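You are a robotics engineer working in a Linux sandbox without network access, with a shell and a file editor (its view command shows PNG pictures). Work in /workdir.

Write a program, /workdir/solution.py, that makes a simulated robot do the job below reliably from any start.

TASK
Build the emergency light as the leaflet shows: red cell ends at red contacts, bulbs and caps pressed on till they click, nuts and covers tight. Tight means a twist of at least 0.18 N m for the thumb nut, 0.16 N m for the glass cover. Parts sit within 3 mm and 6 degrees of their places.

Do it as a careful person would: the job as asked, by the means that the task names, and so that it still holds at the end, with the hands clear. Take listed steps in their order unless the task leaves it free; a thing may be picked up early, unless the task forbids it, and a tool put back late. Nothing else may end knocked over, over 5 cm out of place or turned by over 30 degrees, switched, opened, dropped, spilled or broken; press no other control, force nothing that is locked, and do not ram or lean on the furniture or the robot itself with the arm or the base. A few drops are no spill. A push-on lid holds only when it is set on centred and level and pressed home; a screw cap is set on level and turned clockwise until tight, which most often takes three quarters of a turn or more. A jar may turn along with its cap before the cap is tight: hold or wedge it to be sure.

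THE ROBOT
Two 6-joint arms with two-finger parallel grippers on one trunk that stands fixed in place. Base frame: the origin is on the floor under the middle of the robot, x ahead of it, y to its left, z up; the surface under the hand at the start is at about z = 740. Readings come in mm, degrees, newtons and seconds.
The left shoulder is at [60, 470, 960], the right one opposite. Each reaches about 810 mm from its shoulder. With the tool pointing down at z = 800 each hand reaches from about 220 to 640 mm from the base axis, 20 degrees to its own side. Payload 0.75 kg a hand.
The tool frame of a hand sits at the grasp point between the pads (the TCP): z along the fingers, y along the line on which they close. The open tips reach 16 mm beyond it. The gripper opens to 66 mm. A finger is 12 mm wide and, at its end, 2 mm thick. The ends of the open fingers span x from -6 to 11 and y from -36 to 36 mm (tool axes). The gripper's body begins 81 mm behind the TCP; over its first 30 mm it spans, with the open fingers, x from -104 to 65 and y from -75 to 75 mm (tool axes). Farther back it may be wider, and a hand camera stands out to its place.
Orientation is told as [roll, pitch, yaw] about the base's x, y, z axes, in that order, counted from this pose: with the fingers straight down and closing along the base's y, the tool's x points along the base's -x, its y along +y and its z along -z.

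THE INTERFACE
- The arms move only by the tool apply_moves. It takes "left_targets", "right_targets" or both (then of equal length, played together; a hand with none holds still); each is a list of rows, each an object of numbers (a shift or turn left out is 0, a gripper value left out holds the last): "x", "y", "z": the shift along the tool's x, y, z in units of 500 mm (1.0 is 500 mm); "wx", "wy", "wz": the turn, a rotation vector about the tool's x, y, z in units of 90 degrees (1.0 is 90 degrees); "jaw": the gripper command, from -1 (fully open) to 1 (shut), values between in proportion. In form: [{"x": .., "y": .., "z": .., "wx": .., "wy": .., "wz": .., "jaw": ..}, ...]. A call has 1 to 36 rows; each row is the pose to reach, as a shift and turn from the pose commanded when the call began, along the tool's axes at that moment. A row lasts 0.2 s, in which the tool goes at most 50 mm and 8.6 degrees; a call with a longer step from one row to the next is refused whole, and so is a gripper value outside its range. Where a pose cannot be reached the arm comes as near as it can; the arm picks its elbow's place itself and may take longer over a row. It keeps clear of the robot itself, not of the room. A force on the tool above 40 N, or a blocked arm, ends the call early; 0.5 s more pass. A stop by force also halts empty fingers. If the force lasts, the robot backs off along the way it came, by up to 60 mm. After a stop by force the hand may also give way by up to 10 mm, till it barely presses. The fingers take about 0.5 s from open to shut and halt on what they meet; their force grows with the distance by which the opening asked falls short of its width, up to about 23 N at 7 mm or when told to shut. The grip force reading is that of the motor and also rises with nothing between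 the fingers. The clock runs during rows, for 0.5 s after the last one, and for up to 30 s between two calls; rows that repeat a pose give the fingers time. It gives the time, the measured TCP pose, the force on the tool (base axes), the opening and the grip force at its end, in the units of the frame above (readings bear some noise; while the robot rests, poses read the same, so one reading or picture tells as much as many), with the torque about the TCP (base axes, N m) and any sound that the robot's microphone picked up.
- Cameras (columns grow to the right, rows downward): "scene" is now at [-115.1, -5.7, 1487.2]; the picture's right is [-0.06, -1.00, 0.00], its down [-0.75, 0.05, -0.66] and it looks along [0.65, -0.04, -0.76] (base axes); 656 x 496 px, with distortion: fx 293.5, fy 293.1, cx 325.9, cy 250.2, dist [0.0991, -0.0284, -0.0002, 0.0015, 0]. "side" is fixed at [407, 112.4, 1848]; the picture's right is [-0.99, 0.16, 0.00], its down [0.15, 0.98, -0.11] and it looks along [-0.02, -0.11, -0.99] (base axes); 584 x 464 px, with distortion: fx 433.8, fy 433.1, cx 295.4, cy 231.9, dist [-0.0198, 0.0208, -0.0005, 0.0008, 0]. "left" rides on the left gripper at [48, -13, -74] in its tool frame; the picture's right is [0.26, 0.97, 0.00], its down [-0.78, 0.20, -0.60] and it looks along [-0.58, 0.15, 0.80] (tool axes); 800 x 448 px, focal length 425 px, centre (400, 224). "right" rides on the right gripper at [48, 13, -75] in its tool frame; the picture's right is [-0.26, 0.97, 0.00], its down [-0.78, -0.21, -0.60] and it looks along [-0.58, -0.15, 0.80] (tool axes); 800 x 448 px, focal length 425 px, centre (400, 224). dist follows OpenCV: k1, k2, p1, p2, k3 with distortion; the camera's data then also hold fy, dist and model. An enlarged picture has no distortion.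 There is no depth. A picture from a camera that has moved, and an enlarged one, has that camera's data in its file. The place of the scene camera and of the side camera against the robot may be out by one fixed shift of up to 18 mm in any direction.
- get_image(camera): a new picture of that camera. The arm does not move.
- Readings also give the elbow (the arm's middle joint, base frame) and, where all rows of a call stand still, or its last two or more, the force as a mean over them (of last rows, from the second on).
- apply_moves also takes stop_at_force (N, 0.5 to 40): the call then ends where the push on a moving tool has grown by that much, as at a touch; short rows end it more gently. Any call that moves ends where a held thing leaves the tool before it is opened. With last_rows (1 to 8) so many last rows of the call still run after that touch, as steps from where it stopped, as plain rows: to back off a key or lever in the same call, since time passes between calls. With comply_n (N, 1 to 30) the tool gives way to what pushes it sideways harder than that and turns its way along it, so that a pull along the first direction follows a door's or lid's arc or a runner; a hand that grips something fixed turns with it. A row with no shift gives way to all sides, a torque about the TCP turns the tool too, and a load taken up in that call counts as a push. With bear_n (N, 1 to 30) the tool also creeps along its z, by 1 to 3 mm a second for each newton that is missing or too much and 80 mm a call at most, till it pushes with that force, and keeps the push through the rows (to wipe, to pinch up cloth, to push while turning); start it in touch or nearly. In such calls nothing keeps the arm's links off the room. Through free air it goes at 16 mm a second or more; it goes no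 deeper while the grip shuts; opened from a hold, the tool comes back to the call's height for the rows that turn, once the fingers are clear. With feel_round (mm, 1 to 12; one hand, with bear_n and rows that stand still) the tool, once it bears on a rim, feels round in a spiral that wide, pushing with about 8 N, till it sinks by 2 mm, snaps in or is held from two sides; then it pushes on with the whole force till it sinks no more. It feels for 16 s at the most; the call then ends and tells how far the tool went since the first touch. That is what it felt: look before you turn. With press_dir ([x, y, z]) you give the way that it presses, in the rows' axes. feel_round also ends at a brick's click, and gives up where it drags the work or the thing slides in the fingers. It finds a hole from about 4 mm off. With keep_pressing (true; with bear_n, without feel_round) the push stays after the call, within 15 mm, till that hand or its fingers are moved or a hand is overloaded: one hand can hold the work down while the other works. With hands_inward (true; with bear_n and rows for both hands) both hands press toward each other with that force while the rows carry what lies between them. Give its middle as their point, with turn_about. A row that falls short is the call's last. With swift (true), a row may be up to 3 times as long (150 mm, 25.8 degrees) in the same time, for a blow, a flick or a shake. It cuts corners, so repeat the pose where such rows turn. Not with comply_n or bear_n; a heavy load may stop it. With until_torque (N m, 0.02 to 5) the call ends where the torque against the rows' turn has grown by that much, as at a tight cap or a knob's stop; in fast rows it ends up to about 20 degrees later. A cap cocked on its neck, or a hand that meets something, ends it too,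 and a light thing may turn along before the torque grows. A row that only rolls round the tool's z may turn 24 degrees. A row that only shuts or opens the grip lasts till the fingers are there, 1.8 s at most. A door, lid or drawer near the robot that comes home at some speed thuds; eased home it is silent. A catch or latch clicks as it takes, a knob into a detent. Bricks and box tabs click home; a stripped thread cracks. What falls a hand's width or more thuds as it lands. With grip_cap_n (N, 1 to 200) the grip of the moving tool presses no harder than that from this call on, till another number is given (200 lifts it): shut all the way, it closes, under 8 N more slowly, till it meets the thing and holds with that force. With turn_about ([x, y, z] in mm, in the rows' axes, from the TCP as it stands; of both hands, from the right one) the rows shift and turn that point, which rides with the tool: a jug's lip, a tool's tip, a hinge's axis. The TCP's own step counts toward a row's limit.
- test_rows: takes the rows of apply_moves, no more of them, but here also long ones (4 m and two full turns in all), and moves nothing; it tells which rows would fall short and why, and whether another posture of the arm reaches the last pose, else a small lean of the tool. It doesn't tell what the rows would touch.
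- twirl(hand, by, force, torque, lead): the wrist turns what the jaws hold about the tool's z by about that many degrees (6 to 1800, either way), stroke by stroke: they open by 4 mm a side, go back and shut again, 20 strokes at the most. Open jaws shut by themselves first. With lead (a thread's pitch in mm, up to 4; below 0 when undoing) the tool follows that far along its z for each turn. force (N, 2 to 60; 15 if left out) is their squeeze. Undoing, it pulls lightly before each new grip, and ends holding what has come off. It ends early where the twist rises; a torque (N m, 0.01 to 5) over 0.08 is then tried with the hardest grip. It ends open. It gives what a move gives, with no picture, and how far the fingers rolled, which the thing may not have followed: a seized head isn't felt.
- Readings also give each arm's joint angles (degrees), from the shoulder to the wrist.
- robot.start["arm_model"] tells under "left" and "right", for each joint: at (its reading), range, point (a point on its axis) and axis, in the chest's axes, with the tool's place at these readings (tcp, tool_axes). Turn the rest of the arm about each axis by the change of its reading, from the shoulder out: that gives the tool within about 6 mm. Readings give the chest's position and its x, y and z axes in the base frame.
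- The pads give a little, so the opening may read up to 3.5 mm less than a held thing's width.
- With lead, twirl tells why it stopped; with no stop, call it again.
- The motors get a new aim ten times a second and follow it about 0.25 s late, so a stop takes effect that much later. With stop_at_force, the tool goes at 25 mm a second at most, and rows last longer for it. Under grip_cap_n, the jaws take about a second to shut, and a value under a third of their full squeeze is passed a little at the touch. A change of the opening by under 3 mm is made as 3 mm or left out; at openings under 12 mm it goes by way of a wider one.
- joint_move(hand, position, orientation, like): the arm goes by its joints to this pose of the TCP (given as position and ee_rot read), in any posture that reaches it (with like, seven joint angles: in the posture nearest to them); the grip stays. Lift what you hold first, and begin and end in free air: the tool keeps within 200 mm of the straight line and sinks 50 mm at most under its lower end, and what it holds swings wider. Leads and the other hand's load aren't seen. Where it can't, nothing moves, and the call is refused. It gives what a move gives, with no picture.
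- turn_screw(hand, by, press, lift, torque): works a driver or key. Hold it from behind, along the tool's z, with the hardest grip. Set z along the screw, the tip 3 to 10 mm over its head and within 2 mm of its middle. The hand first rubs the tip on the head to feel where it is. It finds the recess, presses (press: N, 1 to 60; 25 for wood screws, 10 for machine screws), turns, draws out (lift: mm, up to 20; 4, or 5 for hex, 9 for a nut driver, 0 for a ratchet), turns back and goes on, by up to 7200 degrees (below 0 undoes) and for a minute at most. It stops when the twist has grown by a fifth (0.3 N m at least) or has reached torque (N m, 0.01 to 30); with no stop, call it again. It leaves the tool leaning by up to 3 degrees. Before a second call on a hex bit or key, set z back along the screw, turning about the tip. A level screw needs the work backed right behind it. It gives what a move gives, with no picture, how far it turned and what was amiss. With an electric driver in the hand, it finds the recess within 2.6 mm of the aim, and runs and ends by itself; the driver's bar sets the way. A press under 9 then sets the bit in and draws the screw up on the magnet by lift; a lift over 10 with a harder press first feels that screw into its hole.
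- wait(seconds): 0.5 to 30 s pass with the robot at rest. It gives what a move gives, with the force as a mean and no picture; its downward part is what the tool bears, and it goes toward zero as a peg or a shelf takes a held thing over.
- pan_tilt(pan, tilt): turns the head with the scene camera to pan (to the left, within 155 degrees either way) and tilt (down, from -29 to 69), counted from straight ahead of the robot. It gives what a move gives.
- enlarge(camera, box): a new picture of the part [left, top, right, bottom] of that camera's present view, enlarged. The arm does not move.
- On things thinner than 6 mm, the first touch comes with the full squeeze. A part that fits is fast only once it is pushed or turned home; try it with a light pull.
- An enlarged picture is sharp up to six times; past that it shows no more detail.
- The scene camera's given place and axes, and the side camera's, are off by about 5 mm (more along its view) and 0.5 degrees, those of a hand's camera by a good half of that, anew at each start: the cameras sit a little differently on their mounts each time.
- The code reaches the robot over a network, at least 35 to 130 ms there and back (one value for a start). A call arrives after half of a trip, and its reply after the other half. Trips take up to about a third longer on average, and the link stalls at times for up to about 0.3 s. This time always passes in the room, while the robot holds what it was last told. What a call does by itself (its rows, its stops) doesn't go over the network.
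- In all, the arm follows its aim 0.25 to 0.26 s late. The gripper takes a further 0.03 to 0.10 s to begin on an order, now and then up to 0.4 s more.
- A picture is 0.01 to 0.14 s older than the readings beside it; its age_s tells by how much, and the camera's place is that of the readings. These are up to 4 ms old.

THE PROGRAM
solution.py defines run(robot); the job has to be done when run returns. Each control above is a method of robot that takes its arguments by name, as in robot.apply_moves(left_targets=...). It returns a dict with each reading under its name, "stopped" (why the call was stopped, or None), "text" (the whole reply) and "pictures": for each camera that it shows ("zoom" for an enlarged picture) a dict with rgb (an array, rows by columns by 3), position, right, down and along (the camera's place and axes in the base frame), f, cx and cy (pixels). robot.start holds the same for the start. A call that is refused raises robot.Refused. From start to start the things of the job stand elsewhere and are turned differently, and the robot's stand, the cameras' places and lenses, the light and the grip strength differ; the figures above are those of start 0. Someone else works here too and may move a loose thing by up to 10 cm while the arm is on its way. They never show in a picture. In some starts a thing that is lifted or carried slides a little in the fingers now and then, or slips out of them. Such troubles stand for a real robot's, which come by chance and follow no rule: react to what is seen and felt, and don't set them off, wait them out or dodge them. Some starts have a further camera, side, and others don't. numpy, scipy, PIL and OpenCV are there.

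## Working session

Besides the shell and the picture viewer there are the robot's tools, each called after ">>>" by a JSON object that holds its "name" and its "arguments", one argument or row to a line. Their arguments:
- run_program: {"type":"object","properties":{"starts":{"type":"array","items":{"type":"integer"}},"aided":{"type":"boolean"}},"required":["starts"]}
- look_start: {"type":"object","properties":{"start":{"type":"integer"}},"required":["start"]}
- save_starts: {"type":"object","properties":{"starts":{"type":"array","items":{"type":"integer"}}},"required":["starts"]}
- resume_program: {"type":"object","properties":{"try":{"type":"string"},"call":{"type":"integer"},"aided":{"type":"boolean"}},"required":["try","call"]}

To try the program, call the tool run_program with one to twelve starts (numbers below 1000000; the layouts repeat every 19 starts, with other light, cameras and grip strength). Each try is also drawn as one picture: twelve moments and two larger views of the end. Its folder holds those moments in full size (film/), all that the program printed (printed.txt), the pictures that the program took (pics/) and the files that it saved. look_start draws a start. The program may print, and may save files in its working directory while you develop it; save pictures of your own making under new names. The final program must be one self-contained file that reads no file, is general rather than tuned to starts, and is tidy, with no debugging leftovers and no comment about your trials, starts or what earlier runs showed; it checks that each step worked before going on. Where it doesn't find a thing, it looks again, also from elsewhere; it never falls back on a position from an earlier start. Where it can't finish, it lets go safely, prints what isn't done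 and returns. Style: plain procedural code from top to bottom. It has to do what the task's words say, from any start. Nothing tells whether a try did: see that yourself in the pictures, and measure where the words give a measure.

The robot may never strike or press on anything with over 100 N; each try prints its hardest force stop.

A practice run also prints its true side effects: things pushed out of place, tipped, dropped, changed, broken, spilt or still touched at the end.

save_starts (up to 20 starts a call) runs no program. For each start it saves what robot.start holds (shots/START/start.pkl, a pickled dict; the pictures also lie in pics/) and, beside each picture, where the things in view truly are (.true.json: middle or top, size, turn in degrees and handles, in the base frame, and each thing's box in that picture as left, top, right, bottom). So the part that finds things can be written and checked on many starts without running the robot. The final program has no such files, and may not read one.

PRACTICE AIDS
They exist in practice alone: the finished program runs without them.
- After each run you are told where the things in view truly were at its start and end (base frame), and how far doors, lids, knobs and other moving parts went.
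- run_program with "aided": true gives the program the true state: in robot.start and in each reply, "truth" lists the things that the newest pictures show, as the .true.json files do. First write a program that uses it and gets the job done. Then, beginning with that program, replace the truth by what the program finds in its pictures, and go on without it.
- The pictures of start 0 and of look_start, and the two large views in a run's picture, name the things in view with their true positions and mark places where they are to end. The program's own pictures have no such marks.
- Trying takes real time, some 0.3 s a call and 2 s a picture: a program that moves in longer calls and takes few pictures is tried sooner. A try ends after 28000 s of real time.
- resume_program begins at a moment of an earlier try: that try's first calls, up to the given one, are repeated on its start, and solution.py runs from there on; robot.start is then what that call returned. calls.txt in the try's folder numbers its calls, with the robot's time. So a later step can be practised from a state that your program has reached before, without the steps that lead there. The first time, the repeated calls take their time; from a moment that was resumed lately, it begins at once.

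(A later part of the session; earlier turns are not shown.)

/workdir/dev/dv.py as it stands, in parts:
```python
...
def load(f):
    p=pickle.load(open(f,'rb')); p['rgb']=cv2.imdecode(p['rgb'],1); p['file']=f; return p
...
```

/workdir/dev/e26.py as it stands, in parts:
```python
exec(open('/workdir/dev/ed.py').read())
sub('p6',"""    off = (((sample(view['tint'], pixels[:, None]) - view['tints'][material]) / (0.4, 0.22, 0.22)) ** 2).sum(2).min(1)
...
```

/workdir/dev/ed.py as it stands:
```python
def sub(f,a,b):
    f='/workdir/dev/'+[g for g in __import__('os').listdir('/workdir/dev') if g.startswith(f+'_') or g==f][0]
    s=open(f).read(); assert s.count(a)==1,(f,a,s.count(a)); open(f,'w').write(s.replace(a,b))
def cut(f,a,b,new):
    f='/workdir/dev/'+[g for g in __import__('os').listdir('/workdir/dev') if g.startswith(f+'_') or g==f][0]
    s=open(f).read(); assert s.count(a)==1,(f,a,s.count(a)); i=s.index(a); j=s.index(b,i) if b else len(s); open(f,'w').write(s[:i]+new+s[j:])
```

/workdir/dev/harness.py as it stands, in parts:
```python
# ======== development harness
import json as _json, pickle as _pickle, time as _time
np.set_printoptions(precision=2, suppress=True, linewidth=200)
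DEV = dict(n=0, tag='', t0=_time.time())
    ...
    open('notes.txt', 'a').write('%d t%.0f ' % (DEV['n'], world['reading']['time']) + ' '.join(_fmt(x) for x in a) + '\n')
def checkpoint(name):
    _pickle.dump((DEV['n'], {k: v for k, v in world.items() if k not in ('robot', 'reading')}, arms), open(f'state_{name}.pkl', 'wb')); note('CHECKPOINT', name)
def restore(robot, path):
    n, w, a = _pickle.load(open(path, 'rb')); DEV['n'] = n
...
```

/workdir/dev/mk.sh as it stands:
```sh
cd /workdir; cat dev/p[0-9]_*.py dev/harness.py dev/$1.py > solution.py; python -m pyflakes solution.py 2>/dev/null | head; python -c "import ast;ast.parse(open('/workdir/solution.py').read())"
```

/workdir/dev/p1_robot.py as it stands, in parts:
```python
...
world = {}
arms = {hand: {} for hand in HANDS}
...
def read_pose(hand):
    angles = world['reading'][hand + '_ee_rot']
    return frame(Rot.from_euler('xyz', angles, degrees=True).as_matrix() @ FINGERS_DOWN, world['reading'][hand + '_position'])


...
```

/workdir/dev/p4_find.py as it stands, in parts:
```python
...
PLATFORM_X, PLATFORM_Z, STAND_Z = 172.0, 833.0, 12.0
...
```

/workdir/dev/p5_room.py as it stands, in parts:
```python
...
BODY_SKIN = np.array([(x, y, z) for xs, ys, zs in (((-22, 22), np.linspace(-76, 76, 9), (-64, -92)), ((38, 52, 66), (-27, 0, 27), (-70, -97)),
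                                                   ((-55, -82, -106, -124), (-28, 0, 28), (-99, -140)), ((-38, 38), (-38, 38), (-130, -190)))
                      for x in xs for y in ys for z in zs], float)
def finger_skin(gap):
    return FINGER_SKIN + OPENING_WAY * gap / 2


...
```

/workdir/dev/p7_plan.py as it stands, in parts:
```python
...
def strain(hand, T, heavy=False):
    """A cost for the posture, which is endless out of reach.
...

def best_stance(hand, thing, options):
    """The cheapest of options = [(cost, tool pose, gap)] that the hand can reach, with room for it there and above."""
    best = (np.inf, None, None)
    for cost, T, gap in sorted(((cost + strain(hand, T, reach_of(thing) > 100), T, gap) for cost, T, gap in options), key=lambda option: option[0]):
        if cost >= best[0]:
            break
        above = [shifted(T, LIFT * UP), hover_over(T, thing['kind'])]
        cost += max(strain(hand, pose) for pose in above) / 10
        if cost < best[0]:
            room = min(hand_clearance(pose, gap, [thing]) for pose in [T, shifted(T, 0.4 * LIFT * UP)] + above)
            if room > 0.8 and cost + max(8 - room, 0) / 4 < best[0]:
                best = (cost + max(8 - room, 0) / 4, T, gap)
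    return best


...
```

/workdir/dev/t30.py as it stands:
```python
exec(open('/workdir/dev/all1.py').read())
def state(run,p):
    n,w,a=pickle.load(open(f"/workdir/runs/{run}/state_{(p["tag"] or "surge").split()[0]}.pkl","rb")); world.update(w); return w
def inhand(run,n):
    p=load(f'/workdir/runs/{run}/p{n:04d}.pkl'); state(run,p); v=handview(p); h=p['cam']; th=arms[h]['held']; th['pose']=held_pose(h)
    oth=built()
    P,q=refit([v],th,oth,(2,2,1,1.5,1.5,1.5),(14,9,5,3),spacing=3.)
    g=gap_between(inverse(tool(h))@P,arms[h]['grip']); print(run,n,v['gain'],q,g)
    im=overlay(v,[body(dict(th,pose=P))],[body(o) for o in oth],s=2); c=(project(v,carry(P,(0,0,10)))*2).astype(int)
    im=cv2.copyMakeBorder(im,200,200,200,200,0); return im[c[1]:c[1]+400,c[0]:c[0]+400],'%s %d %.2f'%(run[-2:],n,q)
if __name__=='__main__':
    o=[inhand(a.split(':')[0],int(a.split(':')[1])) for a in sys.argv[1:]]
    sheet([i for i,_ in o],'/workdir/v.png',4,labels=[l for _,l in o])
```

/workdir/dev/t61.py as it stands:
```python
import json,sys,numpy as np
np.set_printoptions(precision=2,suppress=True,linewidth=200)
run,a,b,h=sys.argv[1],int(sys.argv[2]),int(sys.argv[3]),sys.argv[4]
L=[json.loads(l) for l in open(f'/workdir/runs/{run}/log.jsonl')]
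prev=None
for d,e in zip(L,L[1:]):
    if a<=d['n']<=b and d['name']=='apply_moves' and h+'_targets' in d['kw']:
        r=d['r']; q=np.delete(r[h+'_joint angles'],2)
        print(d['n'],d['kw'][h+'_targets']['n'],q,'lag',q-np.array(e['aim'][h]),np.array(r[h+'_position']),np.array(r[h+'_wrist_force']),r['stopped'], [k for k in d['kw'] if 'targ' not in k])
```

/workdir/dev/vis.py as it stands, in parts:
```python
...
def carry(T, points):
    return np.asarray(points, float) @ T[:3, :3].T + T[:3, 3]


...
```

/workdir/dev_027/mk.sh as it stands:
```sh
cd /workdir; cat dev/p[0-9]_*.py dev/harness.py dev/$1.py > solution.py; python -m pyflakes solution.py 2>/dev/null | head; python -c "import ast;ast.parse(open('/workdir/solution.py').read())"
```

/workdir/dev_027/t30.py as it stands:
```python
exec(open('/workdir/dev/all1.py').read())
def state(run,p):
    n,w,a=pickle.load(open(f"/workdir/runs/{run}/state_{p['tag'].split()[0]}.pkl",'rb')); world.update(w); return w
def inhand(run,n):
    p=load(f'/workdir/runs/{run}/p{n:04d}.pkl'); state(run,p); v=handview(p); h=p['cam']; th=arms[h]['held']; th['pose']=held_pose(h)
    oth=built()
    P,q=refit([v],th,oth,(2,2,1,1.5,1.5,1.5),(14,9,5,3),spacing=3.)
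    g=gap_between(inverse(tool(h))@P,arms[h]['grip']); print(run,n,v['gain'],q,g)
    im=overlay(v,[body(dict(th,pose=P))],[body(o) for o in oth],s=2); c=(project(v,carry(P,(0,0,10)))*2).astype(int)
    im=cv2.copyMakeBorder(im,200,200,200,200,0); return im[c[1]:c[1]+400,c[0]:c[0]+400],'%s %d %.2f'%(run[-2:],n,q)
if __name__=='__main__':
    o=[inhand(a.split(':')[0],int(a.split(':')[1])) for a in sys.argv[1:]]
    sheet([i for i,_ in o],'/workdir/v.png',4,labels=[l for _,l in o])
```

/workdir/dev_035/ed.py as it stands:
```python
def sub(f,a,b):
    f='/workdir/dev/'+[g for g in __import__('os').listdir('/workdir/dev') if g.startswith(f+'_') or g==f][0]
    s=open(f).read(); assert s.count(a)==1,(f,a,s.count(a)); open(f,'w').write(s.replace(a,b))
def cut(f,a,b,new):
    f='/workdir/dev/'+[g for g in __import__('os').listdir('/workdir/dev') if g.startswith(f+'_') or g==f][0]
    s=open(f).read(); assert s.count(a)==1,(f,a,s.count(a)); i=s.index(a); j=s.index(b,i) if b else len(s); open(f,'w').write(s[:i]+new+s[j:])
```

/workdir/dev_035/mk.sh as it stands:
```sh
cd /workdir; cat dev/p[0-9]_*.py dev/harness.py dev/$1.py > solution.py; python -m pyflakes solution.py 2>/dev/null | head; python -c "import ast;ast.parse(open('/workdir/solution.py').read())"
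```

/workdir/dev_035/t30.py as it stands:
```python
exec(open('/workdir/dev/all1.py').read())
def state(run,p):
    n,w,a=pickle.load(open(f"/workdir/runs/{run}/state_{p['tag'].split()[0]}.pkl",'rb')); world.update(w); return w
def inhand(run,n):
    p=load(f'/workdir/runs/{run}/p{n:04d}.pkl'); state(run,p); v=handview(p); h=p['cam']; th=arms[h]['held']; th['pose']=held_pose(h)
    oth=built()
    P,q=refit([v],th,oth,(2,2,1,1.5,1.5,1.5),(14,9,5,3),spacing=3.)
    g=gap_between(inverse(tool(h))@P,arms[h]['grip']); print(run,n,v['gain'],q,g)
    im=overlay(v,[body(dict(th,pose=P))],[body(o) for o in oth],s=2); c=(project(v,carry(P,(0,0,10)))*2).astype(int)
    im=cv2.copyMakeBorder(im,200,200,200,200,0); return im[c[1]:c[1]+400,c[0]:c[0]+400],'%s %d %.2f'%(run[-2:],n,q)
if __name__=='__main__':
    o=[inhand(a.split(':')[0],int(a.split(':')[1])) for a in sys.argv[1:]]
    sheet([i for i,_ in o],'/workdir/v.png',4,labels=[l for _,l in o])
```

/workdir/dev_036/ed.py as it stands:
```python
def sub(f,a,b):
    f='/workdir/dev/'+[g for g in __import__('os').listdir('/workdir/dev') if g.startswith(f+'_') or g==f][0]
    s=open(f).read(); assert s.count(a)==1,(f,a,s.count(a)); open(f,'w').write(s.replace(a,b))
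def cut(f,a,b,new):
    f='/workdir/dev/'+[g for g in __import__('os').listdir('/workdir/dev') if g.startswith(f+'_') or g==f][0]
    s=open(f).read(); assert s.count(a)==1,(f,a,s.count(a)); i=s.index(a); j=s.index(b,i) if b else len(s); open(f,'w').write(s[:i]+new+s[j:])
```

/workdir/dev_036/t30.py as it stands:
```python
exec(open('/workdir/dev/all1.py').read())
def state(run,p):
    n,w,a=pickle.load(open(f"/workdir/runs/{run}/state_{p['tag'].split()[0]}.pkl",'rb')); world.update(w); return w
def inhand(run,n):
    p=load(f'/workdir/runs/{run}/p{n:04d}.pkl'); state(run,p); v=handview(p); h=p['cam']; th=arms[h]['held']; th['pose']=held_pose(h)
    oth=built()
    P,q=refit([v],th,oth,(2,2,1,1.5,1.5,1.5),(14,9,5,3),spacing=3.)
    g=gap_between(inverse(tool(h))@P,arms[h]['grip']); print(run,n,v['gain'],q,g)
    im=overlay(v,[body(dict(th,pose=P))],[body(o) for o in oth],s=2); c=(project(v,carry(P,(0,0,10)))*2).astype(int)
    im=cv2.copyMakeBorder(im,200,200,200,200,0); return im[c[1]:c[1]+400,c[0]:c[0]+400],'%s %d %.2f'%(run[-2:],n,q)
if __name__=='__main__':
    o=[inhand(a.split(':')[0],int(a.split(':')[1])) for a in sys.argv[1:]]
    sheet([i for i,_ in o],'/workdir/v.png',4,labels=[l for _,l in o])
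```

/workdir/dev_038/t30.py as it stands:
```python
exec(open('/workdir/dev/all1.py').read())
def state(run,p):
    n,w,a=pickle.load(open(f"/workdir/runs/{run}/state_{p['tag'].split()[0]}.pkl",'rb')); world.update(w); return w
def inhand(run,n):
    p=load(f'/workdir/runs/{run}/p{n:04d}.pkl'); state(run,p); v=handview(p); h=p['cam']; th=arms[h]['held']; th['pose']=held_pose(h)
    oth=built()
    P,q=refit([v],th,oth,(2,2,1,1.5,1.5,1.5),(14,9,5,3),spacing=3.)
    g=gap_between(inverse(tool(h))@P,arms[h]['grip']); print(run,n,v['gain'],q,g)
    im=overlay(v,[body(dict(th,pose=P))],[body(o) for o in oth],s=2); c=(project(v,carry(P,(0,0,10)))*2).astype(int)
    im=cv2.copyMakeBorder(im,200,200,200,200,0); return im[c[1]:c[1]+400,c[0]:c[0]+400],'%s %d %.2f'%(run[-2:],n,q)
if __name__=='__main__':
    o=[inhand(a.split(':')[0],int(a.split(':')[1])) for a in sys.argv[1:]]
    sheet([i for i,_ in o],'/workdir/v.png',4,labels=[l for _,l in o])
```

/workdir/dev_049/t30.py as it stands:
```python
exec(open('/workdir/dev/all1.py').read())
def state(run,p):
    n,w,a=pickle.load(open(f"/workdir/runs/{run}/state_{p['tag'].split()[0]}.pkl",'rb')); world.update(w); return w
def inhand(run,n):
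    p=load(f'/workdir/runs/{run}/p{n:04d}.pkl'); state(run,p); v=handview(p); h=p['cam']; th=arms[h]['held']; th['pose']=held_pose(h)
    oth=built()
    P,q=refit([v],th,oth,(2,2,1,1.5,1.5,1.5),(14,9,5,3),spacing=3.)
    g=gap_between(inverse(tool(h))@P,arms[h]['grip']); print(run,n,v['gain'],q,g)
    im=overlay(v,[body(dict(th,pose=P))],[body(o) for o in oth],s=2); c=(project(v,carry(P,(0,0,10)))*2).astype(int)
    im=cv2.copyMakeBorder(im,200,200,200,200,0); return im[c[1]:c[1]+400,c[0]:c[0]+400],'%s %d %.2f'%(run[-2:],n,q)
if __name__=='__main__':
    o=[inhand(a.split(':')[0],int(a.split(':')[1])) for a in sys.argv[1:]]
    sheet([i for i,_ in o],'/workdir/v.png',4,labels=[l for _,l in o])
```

```bash
cd /workdir; sed -n '/CHECKPOINT reflector/,/CHECKPOINT glass/p' runs/055_start83/notes.txt | grep -v " survey " | cut -c1-170 | head -50
```

```text
628 t968 CHECKPOINT reflector
628 t968 ===== reflector right  2.36 24.00 [480.6 -91.1] [383.3 79.4] [60.6 50.4 58.9 -3.9 45.3 9.3]
631 t978 hover reflector 0.85 [-1.0 -2.3 0.1 -0.0 0.0 -3.0]
635 t983 closed 40.10 41.00 [0.2 -0.4 -0.6 -0.2 -0.2 -0.5] 33.40
637 t984 in hand 0.81 [-0.4 -0.8 0.0 0.3 -0.5 -0.1] 40.10 4 0.00 0
637 t984 route 2 16.10
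640 t987 work 0.96 [-0.2 -0.3 0.2 0.1 -0.1 0.3]
642 t988 work 0.84 [0.6 -0.2 -0.0 -0.0 0.1 -0.1]
644 t991 in 0 [0.3 -0.6 12.0 -0.3 0.1 -0.1] [0.3 0.7 0.1 0.4 0.1 -0.0] [-0.2 0.0 7.1]
648 t996 work 0.98 [-0.2 0.0 -0.2 0.0 -0.1 0.1]
648 t996 seen reflector 0.98 [0.6 0.8 0.2 0.0 -0.1 -0.0]
648 t996 ===== reflector right relay 3.65 8.00 [205.4 -245.8] [300.0 -30.0] [61.4 48.8 69.1 0.6 68.2 0.6]
650 t1000 hover reflector 0.81 [-2.7 4.2 -0.0 0.0 -0.1 -0.0]
652 t1002 TROUBLE the fingers do not get round the reflector
660 t1007 ===== reflector right relay 3.85 8.00 [205.8 -245.9] [300.0 -30.0] [61.4 48.8 69.1 0.6 68.2 0.6]
662 t1014 hover reflector 0.82 [-3.4 4.4 -0.1 0.0 -0.0 0.0]
664 t1016 TROUBLE the fingers do not get round the reflector
672 t1021 ===== reflector right relay 4.75 8.00 [205.8 -245.8] [300.0 -30.0] [61.4 48.8 69.1 0.6 68.2 0.6]
674 t1027 hover reflector 0.80 [-3.2 4.3 -0.1 0.0 -0.0 0.0]
676 t1029 TROUBLE the fingers do not get round the reflector
684 t1035 ===== reflector right relay 4.95 8.00 [205.9 -245.8] [300.0 -30.0] [61.4 48.8 69.1 0.6 68.2 0.6]
686 t1041 hover reflector 0.81 [-3.6 4.2 -0.2 -0.0 -0.0 0.0]
689 t1044 TROUBLE the fingers do not get round the reflector
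697 t1050 ===== reflector right relay 5.75 24.00 [205.8 -245.8] [300.0 -30.0] [69.3 54.5 61.0 -18.2 78.9 -45.8]
699 t1056 hover reflector 0.82 [-3.1 4.4 -0.2 -0.0 0.0 0.0]
701 t1058 TROUBLE the fingers do not get round the reflector
709 t1064 ===== reflector right relay 5.85 8.00 [205.8 -245.9] [300.0 -30.0] [61.4 48.8 69.1 0.6 68.2 0.6]
711 t1070 hover reflector 0.80 [-3.2 4.5 -0.1 0.0 -0.0 0.0]
713 t1072 TROUBLE the fingers do not get round the reflector
721 t1078 ===== reflector right relay 5.95 8.00 [205.7 -245.9] [300.0 -30.0] [61.6 38.7 89.0 0.0 42.4 1.1]
723 t1086 hover reflector 0.87 [-3.4 5.5 -0.2 -0.0 -0.1 0.0]
726 t1090 closed 40.10 41.00 [-0.4 0.0 -0.6 -0.1 0.1 -0.1] 32.70
728 t1092 in hand 0.63 [0.7 -0.5 -0.5 -0.1 0.5 0.0] 40.10 56 0.00 0
730 t1098 in hand 0.71 [-0.4 -0.3 0.5 0.4 -0.5 -0.1] 40.10 32 0.00 0
732 t1102 down [0.2 1.1 0.1 0.0 -0.0 -0.1]
735 t1106 ===== reflector left  0.08 0.00 [300.2 -28.9] [366.5 201.7] [40.4 24.0 104.5 2.1 51.2 3.8]
736 t1112 route 3 23.00
740 t1120 hover reflector 0.85 [0.6 -2.1 0.7 -0.0 0.0 0.0]
743 t1124 closed 40.10 41.00 [-0.8 0.0 -0.7 -0.0 -0.1 -0.0] 33.00
745 t1126 in hand 0.72 [0.2 0.6 -0.4 0.2 -0.1 0.0] 40.10 28 0.00 0
745 t1126 route 3 16.10
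749 t1132 in hand 0.90 [0.1 -0.0 -0.0 0.1 0.2 0.0] 39.90 4 0.61 0
749 t1132 work 0.88 [-0.1 0.4 -0.1 -0.2 0.1 -0.1]
751 t1133 in hand 0.91 [-0.1 0.0 0.1 -0.1 -0.1 -0.0] 39.90 4 0.59 0
751 t1133 work 0.89 [-0.1 0.1 -0.1 0.0 0.1 -0.0]
752 t1136 in 0 [-0.5 -0.5 14.3 0.0 -0.1 0.1] [0.4 -1.0 0.1 -0.2 -0.1 0.0] [1.1 -1.7 8.7]
756 t1140 work 0.76 [0.4 -0.4 0.3 0.0 0.1 0.1]
756 t1140 seen reflector 0.91 [-0.2 -0.5 -0.0 0.0 -0.0 -0.0]
756 t1140 CHECKPOINT glass
```

```bash
cd /workdir; export OMP_NUM_THREADS=1; python dev/t61.py 055_start83 649 654 right; python dev/t61.py 055_start83 686 691 right;  python dev/t61.py 055_start83 722 727 right; sed -n 75,200p dev/p1_robot.py
```

```text
649 12 [ 52.4   9.4 132.9   7.6  42.5  31.3] lag [ 0.08  1.13 -0.   -0.08  0.14 -0.18] [ 213.9 -240.7  810.9] [ 6.   8.1 -4. ] None []
651 2 [ 54.   11.6 133.6   7.8  39.2  32.4] lag [-0.13  0.16  0.01 -0.1   0.18 -0.13] [ 208.2 -236.9  797.1] [2.5 1.  5.5] None []
652 3 [ 54.   12.4 133.6   7.9  38.4  32.4] lag [-0.05  0.2  -0.01 -0.03  0.14 -0.01] [ 208.2 -236.5  793.2] [2.1 3.  5.8] None []
653 4 [ 54.    5.4 132.2   7.1  47.2  34. ] lag [-0.05  1.08  0.56  0.1  -0.25 -0.14] [ 206.4 -237.9  833.5] [-0.8 -0.7 -8.2] None []
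654 16 [-48.4  -5.2 116.1   0.9  67.7 -19.4] lag [ 0.13  1.11  0.83  0.11 -0.22  0.11] [ 272.8 -705.4  957.7] [ 0.5  0.2 -7.2] None []
687 2 [ 51.9  10.  136.4  12.6  36.2  56.5] lag [-0.23  0.12  0.01 -0.09  0.18 -0.  ] [ 205.9 -241.6  797. ] [ 0.7 -0.7  5.7] None []
688 2 [ 52.   10.1 136.4  12.7  35.3  56.4] lag [-0.15  0.17 -0.02  0.03  0.15  0.13] [ 207.9 -239.5  796.7] [-0.7 -0.7  3.4] None []
689 3 [ 52.1  10.7 136.4  12.7  34.6  56.2] lag [ 0.02  0.14 -0.03 -0.    0.15  0.04] [ 208.3 -239.1  793.5] [ 1.6 -0.1  5.4] None []
690 4 [ 52.1   3.3 134.9  10.8  43.6  58.7] lag [ 0.02  1.    0.57  0.1  -0.26 -0.18] [ 206.7 -239.5  834.4] [-0.3 -0.7 -8.5] None []
691 16 [-48.6  -5.8 116.4   0.9  67.9 -19.5] lag [ 0.11  1.06  0.86  0.09 -0.2   0.07] [ 270.4 -704.4  959.4] [ 1.   0.5 -8.1] None []
722 28 [  52.1    7.7  134.9    9.5   40.7 -135.9] lag [-0.17  0.11 -0.02 -0.14  0.09  0.12] [ 209.2 -242.9  812.3] [2.5 1.3 4.7] None []
724 2 [  53.8   10.6  135.1   10.2   37.7 -134.7] lag [-0.16  0.12 -0.01 -0.12  0.16 -0.1 ] [ 203.3 -237.4  797.6] [2.1 1.  5.3] None []
725 3 [  53.9   15.   135.7   11.7   32.8 -136.4] lag [-0.06  0.15 -0.01 -0.13  0.16  0.15] [ 202.3 -237.6  774.3] [2.7 2.2 4.7] None []
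726 3 [  54.    15.   136.    11.7   32.3 -136.5] lag [ 0.04  0.15  0.29 -0.13 -0.34  0.05] [ 202.  -238.   773.6] [3.  0.8 3.4] None []
727 4 [  54.     7.   135.5    9.9   40.8 -134. ] lag [ 0.04  0.97  0.49  0.05 -0.25 -0.17] [ 199.3 -240.   814. ] [-0.2 -0.6 -9.1] None []
def forward(hand, q):
    s = SIDE[hand]
    swing = turn(z=-s * q[0])
    upper, fore = swing @ turn(y=q[1] + ELBOW_BEND), swing @ turn(y=q[1] + q[2])
    R = fore @ turn(z=-s * q[3]) @ turn(y=q[4]) @ turn(z=-s * q[5])
    return frame(R, SHOULDER[hand] + upper[:, 2] * UPPER_ARM + fore[:, 2] * FOREARM + R[:, 2] * PALM)


def backward(hand, T):
    s = SIDE[hand]
    wrist = T[:3, 3] - T[:3, 2] * PALM - SHOULDER[hand]
    bend = np.arccos(np.clip((wrist @ wrist - UPPER_ARM ** 2 - FOREARM ** 2) / (2 * UPPER_ARM * FOREARM), -1, 1))
    swing = np.arctan2(wrist[1], wrist[0])
    lean = np.arctan2(np.hypot(*wrist[:2]), wrist[2]) - np.arctan2(FOREARM * np.sin(bend), UPPER_ARM + FOREARM * np.cos(bend))
    M = (turn(z=np.degrees(swing)) @ turn(y=np.degrees(lean + bend))).T @ T[:3, :3]
    q = [-s * swing, lean, bend, -s * np.arctan2(M[1, 2], M[0, 2]), np.arccos(np.clip(M[2, 2], -1, 1)), -s * np.arctan2(M[2, 1], -M[2, 0])]
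    return np.degrees(q) + (0, -ELBOW_BEND, ELBOW_BEND, 0, 0, 0)


def levers(hand, q, point=(0, 0, 0)):
    """How a point that rides with the tool shifts and turns for one degree of each joint."""
    ride = frame(p=point)
    return np.array([gap_between(forward(hand, q + 0.01 * e) @ ride, forward(hand, q) @ ride) / 0.01 for e in np.eye(6)]).T


def true_pose(hand, q, trim=None):
    """Where the tool truly is at these joint readings. The trim holds six joint offsets and a shift of the shoulder."""
    trim = arms[hand]['trim'] if trim is None else trim
    return shifted(forward(hand, q + trim[:6]), trim[6:9])


def camera_mount(hand, trim=None):
    trim = arms[hand]['trim'] if trim is None else trim
    return nudged(arms[hand]['mount'], trim[9:])


def joints_for(hand, T):
    trim = arms[hand]['trim']
    return backward(hand, shifted(T, -trim[6:9])) - trim[:6]


def reachable(hand, T):
    q = joints_for(hand, T)
    return bool((q > (-100, -40, 30, -85, 12, -168)).all() and (q < (100, 69, 160, 85, 120, 168)).all())


# ---------------------------------------------------------------- moving the arms

STIFFNESS = np.array([0.75, 4.6, 4.0, 1.36, 0.65, 0.18])  # N m for each degree that a joint stays off its aim


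def ask(control, **arguments):
    try:
        reply = getattr(world['robot'], control)(**arguments)
    except world['robot'].Refused as refusal:
        raise Trouble(f'the robot refused a call ({refusal})')
    if 'left_position' in reply:
        take_reading(reply)
    return reply


def take_reading(reply):
    """Notes the joint readings, made finer by the reading of the tool's pose, and any click."""
    world['reading'] = reply
    world['clicks'] += 'snap' in str(reply.get('heard'))
    weight = np.array([0.5, 0.5, 0.5, 1, 1, 1])
    for hand in HANDS:
        q = np.delete(reply[hand + '_joint angles'], 2)
        J = levers(hand, q) * weight[:, None]
        arms[hand]['q'] = q + np.linalg.solve(J.T @ J + np.eye(6), J.T @ (gap_between(read_pose(hand), forward(hand, q)) * weight))


def read_pose(hand):
    angles = world['reading'][hand + '_ee_rot']
    return frame(Rot.from_euler('xyz', angles, degrees=True).as_matrix() @ FINGERS_DOWN, world['reading'][hand + '_position'])


def joints(hand):
    return arms[hand]['q']


def tool(hand):
    return true_pose(hand, joints(hand))


def opening(hand):
    return world['reading'][hand + '_finger_gap']


def play_of(hand, q):
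    """By how much each joint stays off its aim when it turns up and when it turns down: sag, less or plus friction."""
    outward = forward(hand, q)[:3, 2] @ turn(z=-SIDE[hand] * q[0])[:, 0]
    elbow_load = np.sin(np.radians(q[1] + q[2])) + 0.4 * outward
    shoulder_load = np.sin(np.radians(q[1] + ELBOW_BEND)) + 0.7 * elbow_load
    return (np.array([-0.15, 0.2 * shoulder_load, 0.0, -0.1, -0.24, -0.15]),
            np.array([0.15, 1.4 * shoulder_load, 0.9 * elbow_load, 0.1, 0.16, 0.15]))


def resting_aim(hand):
    """The aim under which no joint is about to slip either way."""
    return joints(hand) - np.mean(play_of(hand, joints(hand)), 0)


def infer_aim(hand, before):
    """In free air a joint rests within its play, and at its edge if it has just turned. That keeps the noted aim true."""
    q = joints(hand)
    rising, falling = play_of(hand, q)
    lag = np.clip(q - arms[hand]['aim'], rising, falling)
    moved = np.clip((np.abs(q - before) - 0.1) / 0.4, 0, 0.8)
    arms[hand]['aim'] = q - lag - (np.where(q > before, rising, falling) - lag) * moved


def send(hand, rows, aim, gap=None, **options):
    """Plays rows that end at the given aim; gives the reply."""
    if gap is not None:
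        rows = [dict(row, jaw=float(np.clip(1 - gap / 33, -1, 1))) for row in rows]
    reply = ask('apply_moves', **{hand + '_targets': rows}, **options)
    astray = reply['stopped'] or 'out of reach' in reply['text'] or 'bear_n' in options
    arms[hand]['aim'] = joints(hand) if astray else np.array(aim)
    if 'left the tool' in str(reply['stopped']):
        raise Trouble(f'something has slipped out of the {hand} hand')
    return reply


def play(hand, path, gap=None, **options):
    """Sends the arm's aim through a list of joint angles."""
```

```bash
cd /workdir; export OMP_NUM_THREADS=1; cat > dev/t95.py <<'E'
exec(open("/workdir/dev/t30.py").read().rsplit("\nif __name__",1)[0])
import collections
def note(*a): pass
arms['left']['trim']=arms['right']['trim']=np.zeros(15)
PTS=np.r_[BODY_SKIN,finger_skin(55)]
def dist(T):
    P=carry(T,PTS); d=np.hypot(np.maximum(P[:,0]-172,0),np.maximum(P[:,2]-833,0)); return d.min().round(1),PTS[d.argmin()].round()
rows=[]
for f in sorted(glob.glob('/workdir/runs/0[345]*/log.jsonl')):
    for l in map(json.loads,open(f)):
        if 'r' not in l or l['name']!='apply_moves': continue
        h='left' if 'left_targets' in l['kw'] else 'right'
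        if l['r'][h+'_position'][0]>330: continue
        world['reading']=l['r']; d,p=dist(read_pose(h)); t=l['r']['text']
        odd=[x for x in t.split('\n') if not x.startswith(('left_','right_','left j','right j','time','chest','head'))]
        rows.append((d,f[14:25],l['n'],p,np.array(l['r'][h+'_position']),' '.join(odd)[:110]))
rows.sort(key=lambda r:r[0])
seen=collections.Counter()
for r in rows:
    k=r[1],bool(r[5].strip()); seen[k]+=1
    if seen[k]<=(3 if k[1] else 1) and (r[0]<30 or 'reach' in r[5]): print(*r)
E
python dev/t95.py | head -50
```

```text
0.0 046_start49 838 [-124.   28. -140.] [ 290.4 -483.6  765. ] stops so far: 1
0.0 046_start49 839 [-124.   28. -140.] [ 292.4 -481.3  764.7] stops so far: 1
0.4 049_start59 270 [ 66.  27. -70.] [240.1 182.7 761.7] 
0.6 046_start49 837 [-124.   28. -140.] [ 294.5 -481.5  786.4] stops so far: 1
0.9 049_start68 217 [-22.  76. -64.] [248.6 134.8 757.8] 
1.2 037_start49 174 [-22.  76. -64.] [247.9 130.9 757.2] 
1.4 035_start29 756 [ 22.  76. -64.] [259.5 127.  778.6] stops so far: 1, the hardest at 40 N
1.8 035_start29 757 [ 22.  76. -64.] [260.  127.6 777.2] stops so far: 1, the hardest at 40 N
2.1 035_start29 758 [ 22.  76. -64.] [260.2 128.2 778.4] stops so far: 1, the hardest at 40 N
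2.1 049_start62 774 [-22.  76. -64.] [235.8  92.5 770.5] 
2.6 034_start22 532 [-28.  54. -53.] [ 200.4 -316.   779.9] 
2.7 037_start54 574 [ 22. -76. -64.] [ 261.7 -166.9  775.5] left hand out of reach, approached as far as the arm can: row 2 (row 2: the arm would meet the robot's body; s
3.2 034_start22 533 [-28.  54. -53.] [ 202.1 -316.7  772.8] right hand out of reach, approached as far as the arm can: row 1 (row 1: the arm would meet the robot's body; 
3.2 034_start22 534 [-28.  54. -53.] [ 202.1 -316.7  772.7] right hand out of reach, approached as far as the arm can: row 1 (row 1: the arm would meet the robot's body; 
3.2 037_start54 575 [ 22. -76. -64.] [ 262.2 -166.8  775.2] 
3.2 050_start67 848 [ 22.  76. -64.] [262.4 123.9 775.1] stops so far: 2, the hardest at 40 N
3.4 050_start73 623 [ 22. -76. -64.] [ 262.1 -166.4  773.5] 
3.5 036_start35 625 [ 22. -76. -64.] [ 262.  -164.8  791. ] 
3.5 050_start67 846 [ 22.  76. -64.] [263.  124.3 775.5] stops so far: 2, the hardest at 40 N
3.5 050_start67 847 [ 22.  76. -64.] [262.9 124.1 775.2] right hand out of reach, approached as far as the arm can: row 1 (row 1: the arm would meet the robot's body; 
3.7 055_start79 507 [ 52.  27. -70.] [ 207.6 -315.6  755.2] right hand out of reach, approached as far as the arm can: row 6 (row 6: the arm would meet the robot's body; 
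3.7 055_start79 508 [ 52.  27. -70.] [ 207.6 -315.6  755.2] 
3.8 036_start48 526 [ 22. -76. -64.] [256.7 -19.6 762. ] 
4.8 050_start75 342 [ 22. -76. -64.] [223.2 378.1 760. ] 
4.9 034_start22 531 [-24.  49. -41.] [ 200.3 -316.4  786.2] right hand out of reach, approached as far as the arm can: row 1 (row 1: the arm would meet the robot's body; 
4.9 036_start41 133 [ 66.  27. -70.] [223.7 144.8 754.4] 
5.0 050_start77 709 [-22.  76. -64.] [251.1 -36.8 767.1] 
5.3 036_start37 638 [ 22.  76. -64.] [251.   -0.3 772.7] 
5.3 055_start81 792 [ 66. -27. -70.] [237.   91.4 767.6] 
5.3 055_start83 676 [ 24.  49. -41.] [ 206.7 -238.3  792.6] right hand out of reach, approached as far as the arm can: row 1 (row 1: the arm would meet the robot's body; 
5.7 037_start41 587 [ 52.   0. -70.] [ 205.3 -316.2  757.4] 
5.7 050_start79 136 [ 66.  27. -70.] [223.8 144.1 755.5] 
5.7 055_start83 689 [ 24. -49. -41.] [ 208.3 -239.1  793.5] right hand out of reach, approached as far as the arm can: row 1 (row 1: the arm would meet the robot's body; 
5.8 034_start30 180 [-22. -76. -64.] [257.3 136.8 773.1] 
5.8 037_start56 351 [ 22. -76. -64.] [225.  377.9 759.5] 
5.9 037_start38 244 [ 22. -76. -64.] [248.2 320.5 767.2] 
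5.9 049_start69 694 [ 22. -76. -64.] [255.9  57.3 768.5] 
6.0 038_start41 135 [ 66.  27. -70.] [222.8 145.3 755.4] 
6.0 055_start83 687 [ 21. -45. -29.] [ 205.9 -241.6  797. ] 
6.0 055_start83 713 [ 24.  49. -41.] [ 207.  -237.6  793.2] right hand out of reach, approached as far as the arm can: row 1 (row 1: the arm would meet the robot's body; 
6.2 038_start51 148 [-22. -76. -64.] [259.  243.4 762.9] 
6.5 036_start45 442 [ 22.  76. -64.] [ 242.8 -308.8  759.6] 
6.5 049_start61 736 [ 66.   0. -70.] [246.8 -16.7 765.4] 
6.6 055_start87 220 [-22. -76. -64.] [258.8 132.2 765.1] 
6.7 049_start67 789 [ 22.  76. -92.] [266.7 129.3 767.6] 
6.8 055_start89 153 [-22. -76. -64.] [260.1 241.5 762. ] 
6.9 038_start38 232 [ 22. -76. -64.] [249.3 321.1 767.4] 
6.9 048_start56 375 [ 22.  76. -64.] [254.  510.7 761.8] 
7.2 049_start64 576 [ 22.  76. -64.] [ 243.4 -306.8  755.6] stops so far: 1, the hardest at 40 N
7.2 050_start76 261 [ 22. -76. -64.] [249.3 320.3 767. ] 
```

```bash
cd /workdir; export OMP_NUM_THREADS=1; python - <<'E'
exec(open('/workdir/dev/ed.py').read())
sub('p7','''def best_stance(''','''def near_platform(T, gap):
    """A cost for the hand's nearness to the edge of the robot's platform, where the arm may refuse to go on."""
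    points = carry(T, np.r_[finger_skin(gap + 8), BODY_SKIN])
    return max(PLATFORM_X + 11 - points[points[:, 2] < PLATFORM_Z + 5, 0].min(initial=np.inf), 0) / 4


def best_stance(''')
sub('p7',"cost += max(strain(hand, pose) for pose in above) / 10","cost += max(strain(hand, pose) for pose in above) / 10 + near_platform(T, gap)")
E
sh dev/mk.sh r1
```

```text
(no output)
```

>>> {"name": "resume_program", "arguments": {
  "try": "055_start84",
  "call": 160,
  "aided": true
}}

```text
start 84: the program crashed; ended at 273 s after 0 calls; force stops 0; side effects: none; picture: runs/060_start84/film.png
truly, at the start (base frame, mm): emergency light housing middle [464.0, -24.0, 770.0], turned -94.0 degrees; battery cell middle [510.0, 416.0, 749.0], turned -20.0 degrees; battery cell middle [580.0, 340.0, 749.0], turned -28.0 degrees; battery cell middle [637.0, 232.0, 749.0], turned 108.0 degrees; battery cell middle [428.0, 224.0, 754.0], turned 1.0 degrees; charger module middle [311.0, 425.0, 754.0], turned -29.0 degrees; mains terminal middle [519.0, 176.0, 749.0], turned 86.0 degrees; surge module middle [358.0, 220.0, 752.0], turned 65.0 degrees; front plate middle [265.0, 0.0, 765.0], turned -90.0 degrees; spot reflector middle [544.0, -260.0, 757.0], turned 77.0 degrees; spot reflector middle [372.0, -226.0, 757.0], turned -20.0 degrees; thumb nut middle [370.0, 154.0, 752.0], turned -72.0 degrees; spot bulb middle [298.0, -232.0, 753.0], turned -111.0 degrees; glass cover middle [458.0, -226.0, 760.0], turned -129.0 degrees; thumb nut middle [307.0, 242.0, 752.0], turned -130.0 degrees; spot bulb middle [332.0, -360.0, 753.0], turned -9.0 degrees
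truly, at the end (base frame, mm): emergency light housing middle [418.0, 22.0, 770.0], turned -108.0 degrees; battery cell middle [425.0, 40.0, 761.0], turned -18.0 degrees; battery cell middle [446.0, 103.0, 761.0], turned -18.0 degrees; battery cell middle [414.0, 9.0, 761.0], turned 162.0 degrees; battery cell middle [434.0, 72.0, 761.0], turned 162.0 degrees; charger module middle [311.0, 425.0, 754.0], turned -29.0 degrees; mains terminal middle [519.0, 176.0, 749.0], turned 86.0 degrees; surge module middle [358.0, 220.0, 752.0], turned 65.0 degrees; front plate middle [265.0, 0.0, 765.0], turned -90.0 degrees; spot reflector middle [544.0, -260.0, 757.0], turned 77.0 degrees; spot reflector middle [372.0, -226.0, 757.0], turned -20.0 degrees; thumb nut middle [370.0, 154.0, 752.0], turned -72.0 degrees; spot bulb middle [298.0, -232.0, 753.0], turned -111.0 degrees; glass cover middle [458.0, -226.0, 760.0], turned -129.0 degrees; thumb nut middle [307.0, 242.0, 752.0], turned -130.0 degrees; spot bulb middle [332.0, -360.0, 753.0], turned -9.0 degrees
Traceback (most recent call last):
  File "solution.py", line 2322, in run
    restore(robot, '/workdir/runs/055_start84/state_surge.pkl')
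    ~~~~~~~^^^^^^^^^^^^^^^^^^^^^^^^^^^^^^^^^^^^^^^^^^^^^^^^^^^^
  File "solution.py", line 2289, in restore
    n, w, a = _pickle.load(open(path, 'rb')); DEV['n'] = n
                           ~~~~^^^^^^^^^^^^
FileNotFoundError: [Errno 2] No such file or directory: '/workdir/runs/055_start84/state_surge.pkl'
```

```bash
cd /workdir; grep -v " survey \| work \|route\| roll " runs/060_start84/notes.txt | cut -c1-170
```

```text
grep: runs/060_start84/notes.txt: No such file or directory
```

```bash
cd /workdir; ls runs/055_start84/state* runs/059_start84/state* runs/055_start85/state* runs/050_start81/state* 2>&1 | head -30; ls -la runs/055_start84 | head -8;  ls -la runs/059_start84/state_mains.pkl; du -sh runs
```

```text
ls: cannot access 'runs/055_start84/state*': No such file or directory
ls: cannot access 'runs/059_start84/state*': No such file or directory
ls: cannot access 'runs/055_start85/state*': No such file or directory
ls: cannot access 'runs/050_start81/state*': No such file or directory
total 29652
drwxr-xr-x   2 agent agent    4096 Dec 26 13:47 .
drwxr-xr-x 153 agent agent    4096 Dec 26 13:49 ..
-rw-r--r--   1 agent agent   18086 Jan  1  1970 calls.txt
-rw-r--r--   1 agent agent 1287422 Jan  1  1970 film.png
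-rw-r--r--   1 agent agent 1433982 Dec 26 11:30 log.jsonl
-rw-r--r--   1 agent agent   21541 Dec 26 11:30 notes.txt
-rw-r--r--   1 agent agent  150171 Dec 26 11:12 p0003.pkl
15G	runsls: cannot access 'runs/059_start84/state_mains.pkl': No such file or directory
```

```bash
cd /workdir; export OMP_NUM_THREADS=1; python - <<'E'
exec(open('/workdir/dev/ed.py').read())
sub('harness.py',"import json as _json,","import gzip as _gzip, json as _json,")
sub('harness.py',"open(f'state_{name}.pkl', 'wb')); note(","_gzip.open(f'state_{name}.pkl', 'wb', 1)); note(")
sub('harness.py',"_pickle.load(open(path, 'rb')); DEV","_pickle.load(_gzip.open(path, 'rb')); DEV")
sub('harness.py',"def checkpoint(name):\n    _pickle.dump((DEV['n'], {k: v for k, v in world.items() if k not in ('robot', 'reading')}, arms), _gzip.open(f'state_{name}.pkl', 'wb', 1)); note(","def checkpoint(name):\n    with _gzip.open(f'state_{name}.pkl', 'wb', 1) as f: _pickle.dump((DEV['n'], {k: v for k, v in world.items() if k not in ('robot', 'reading')}, arms), f)\n    note(")
sub('t30.py','pickle.load(open(f"/workdir/runs/{run}/state_','pickle.load(__import__("gzip").open(f"/workdir/runs/{run}/state_')
E
sh dev/mk.sh full; python -m pyflakes solution.py; rm -rf runs/00* runs/01* runs/02*
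```

```text
python3.13: No module named pyflakes
```

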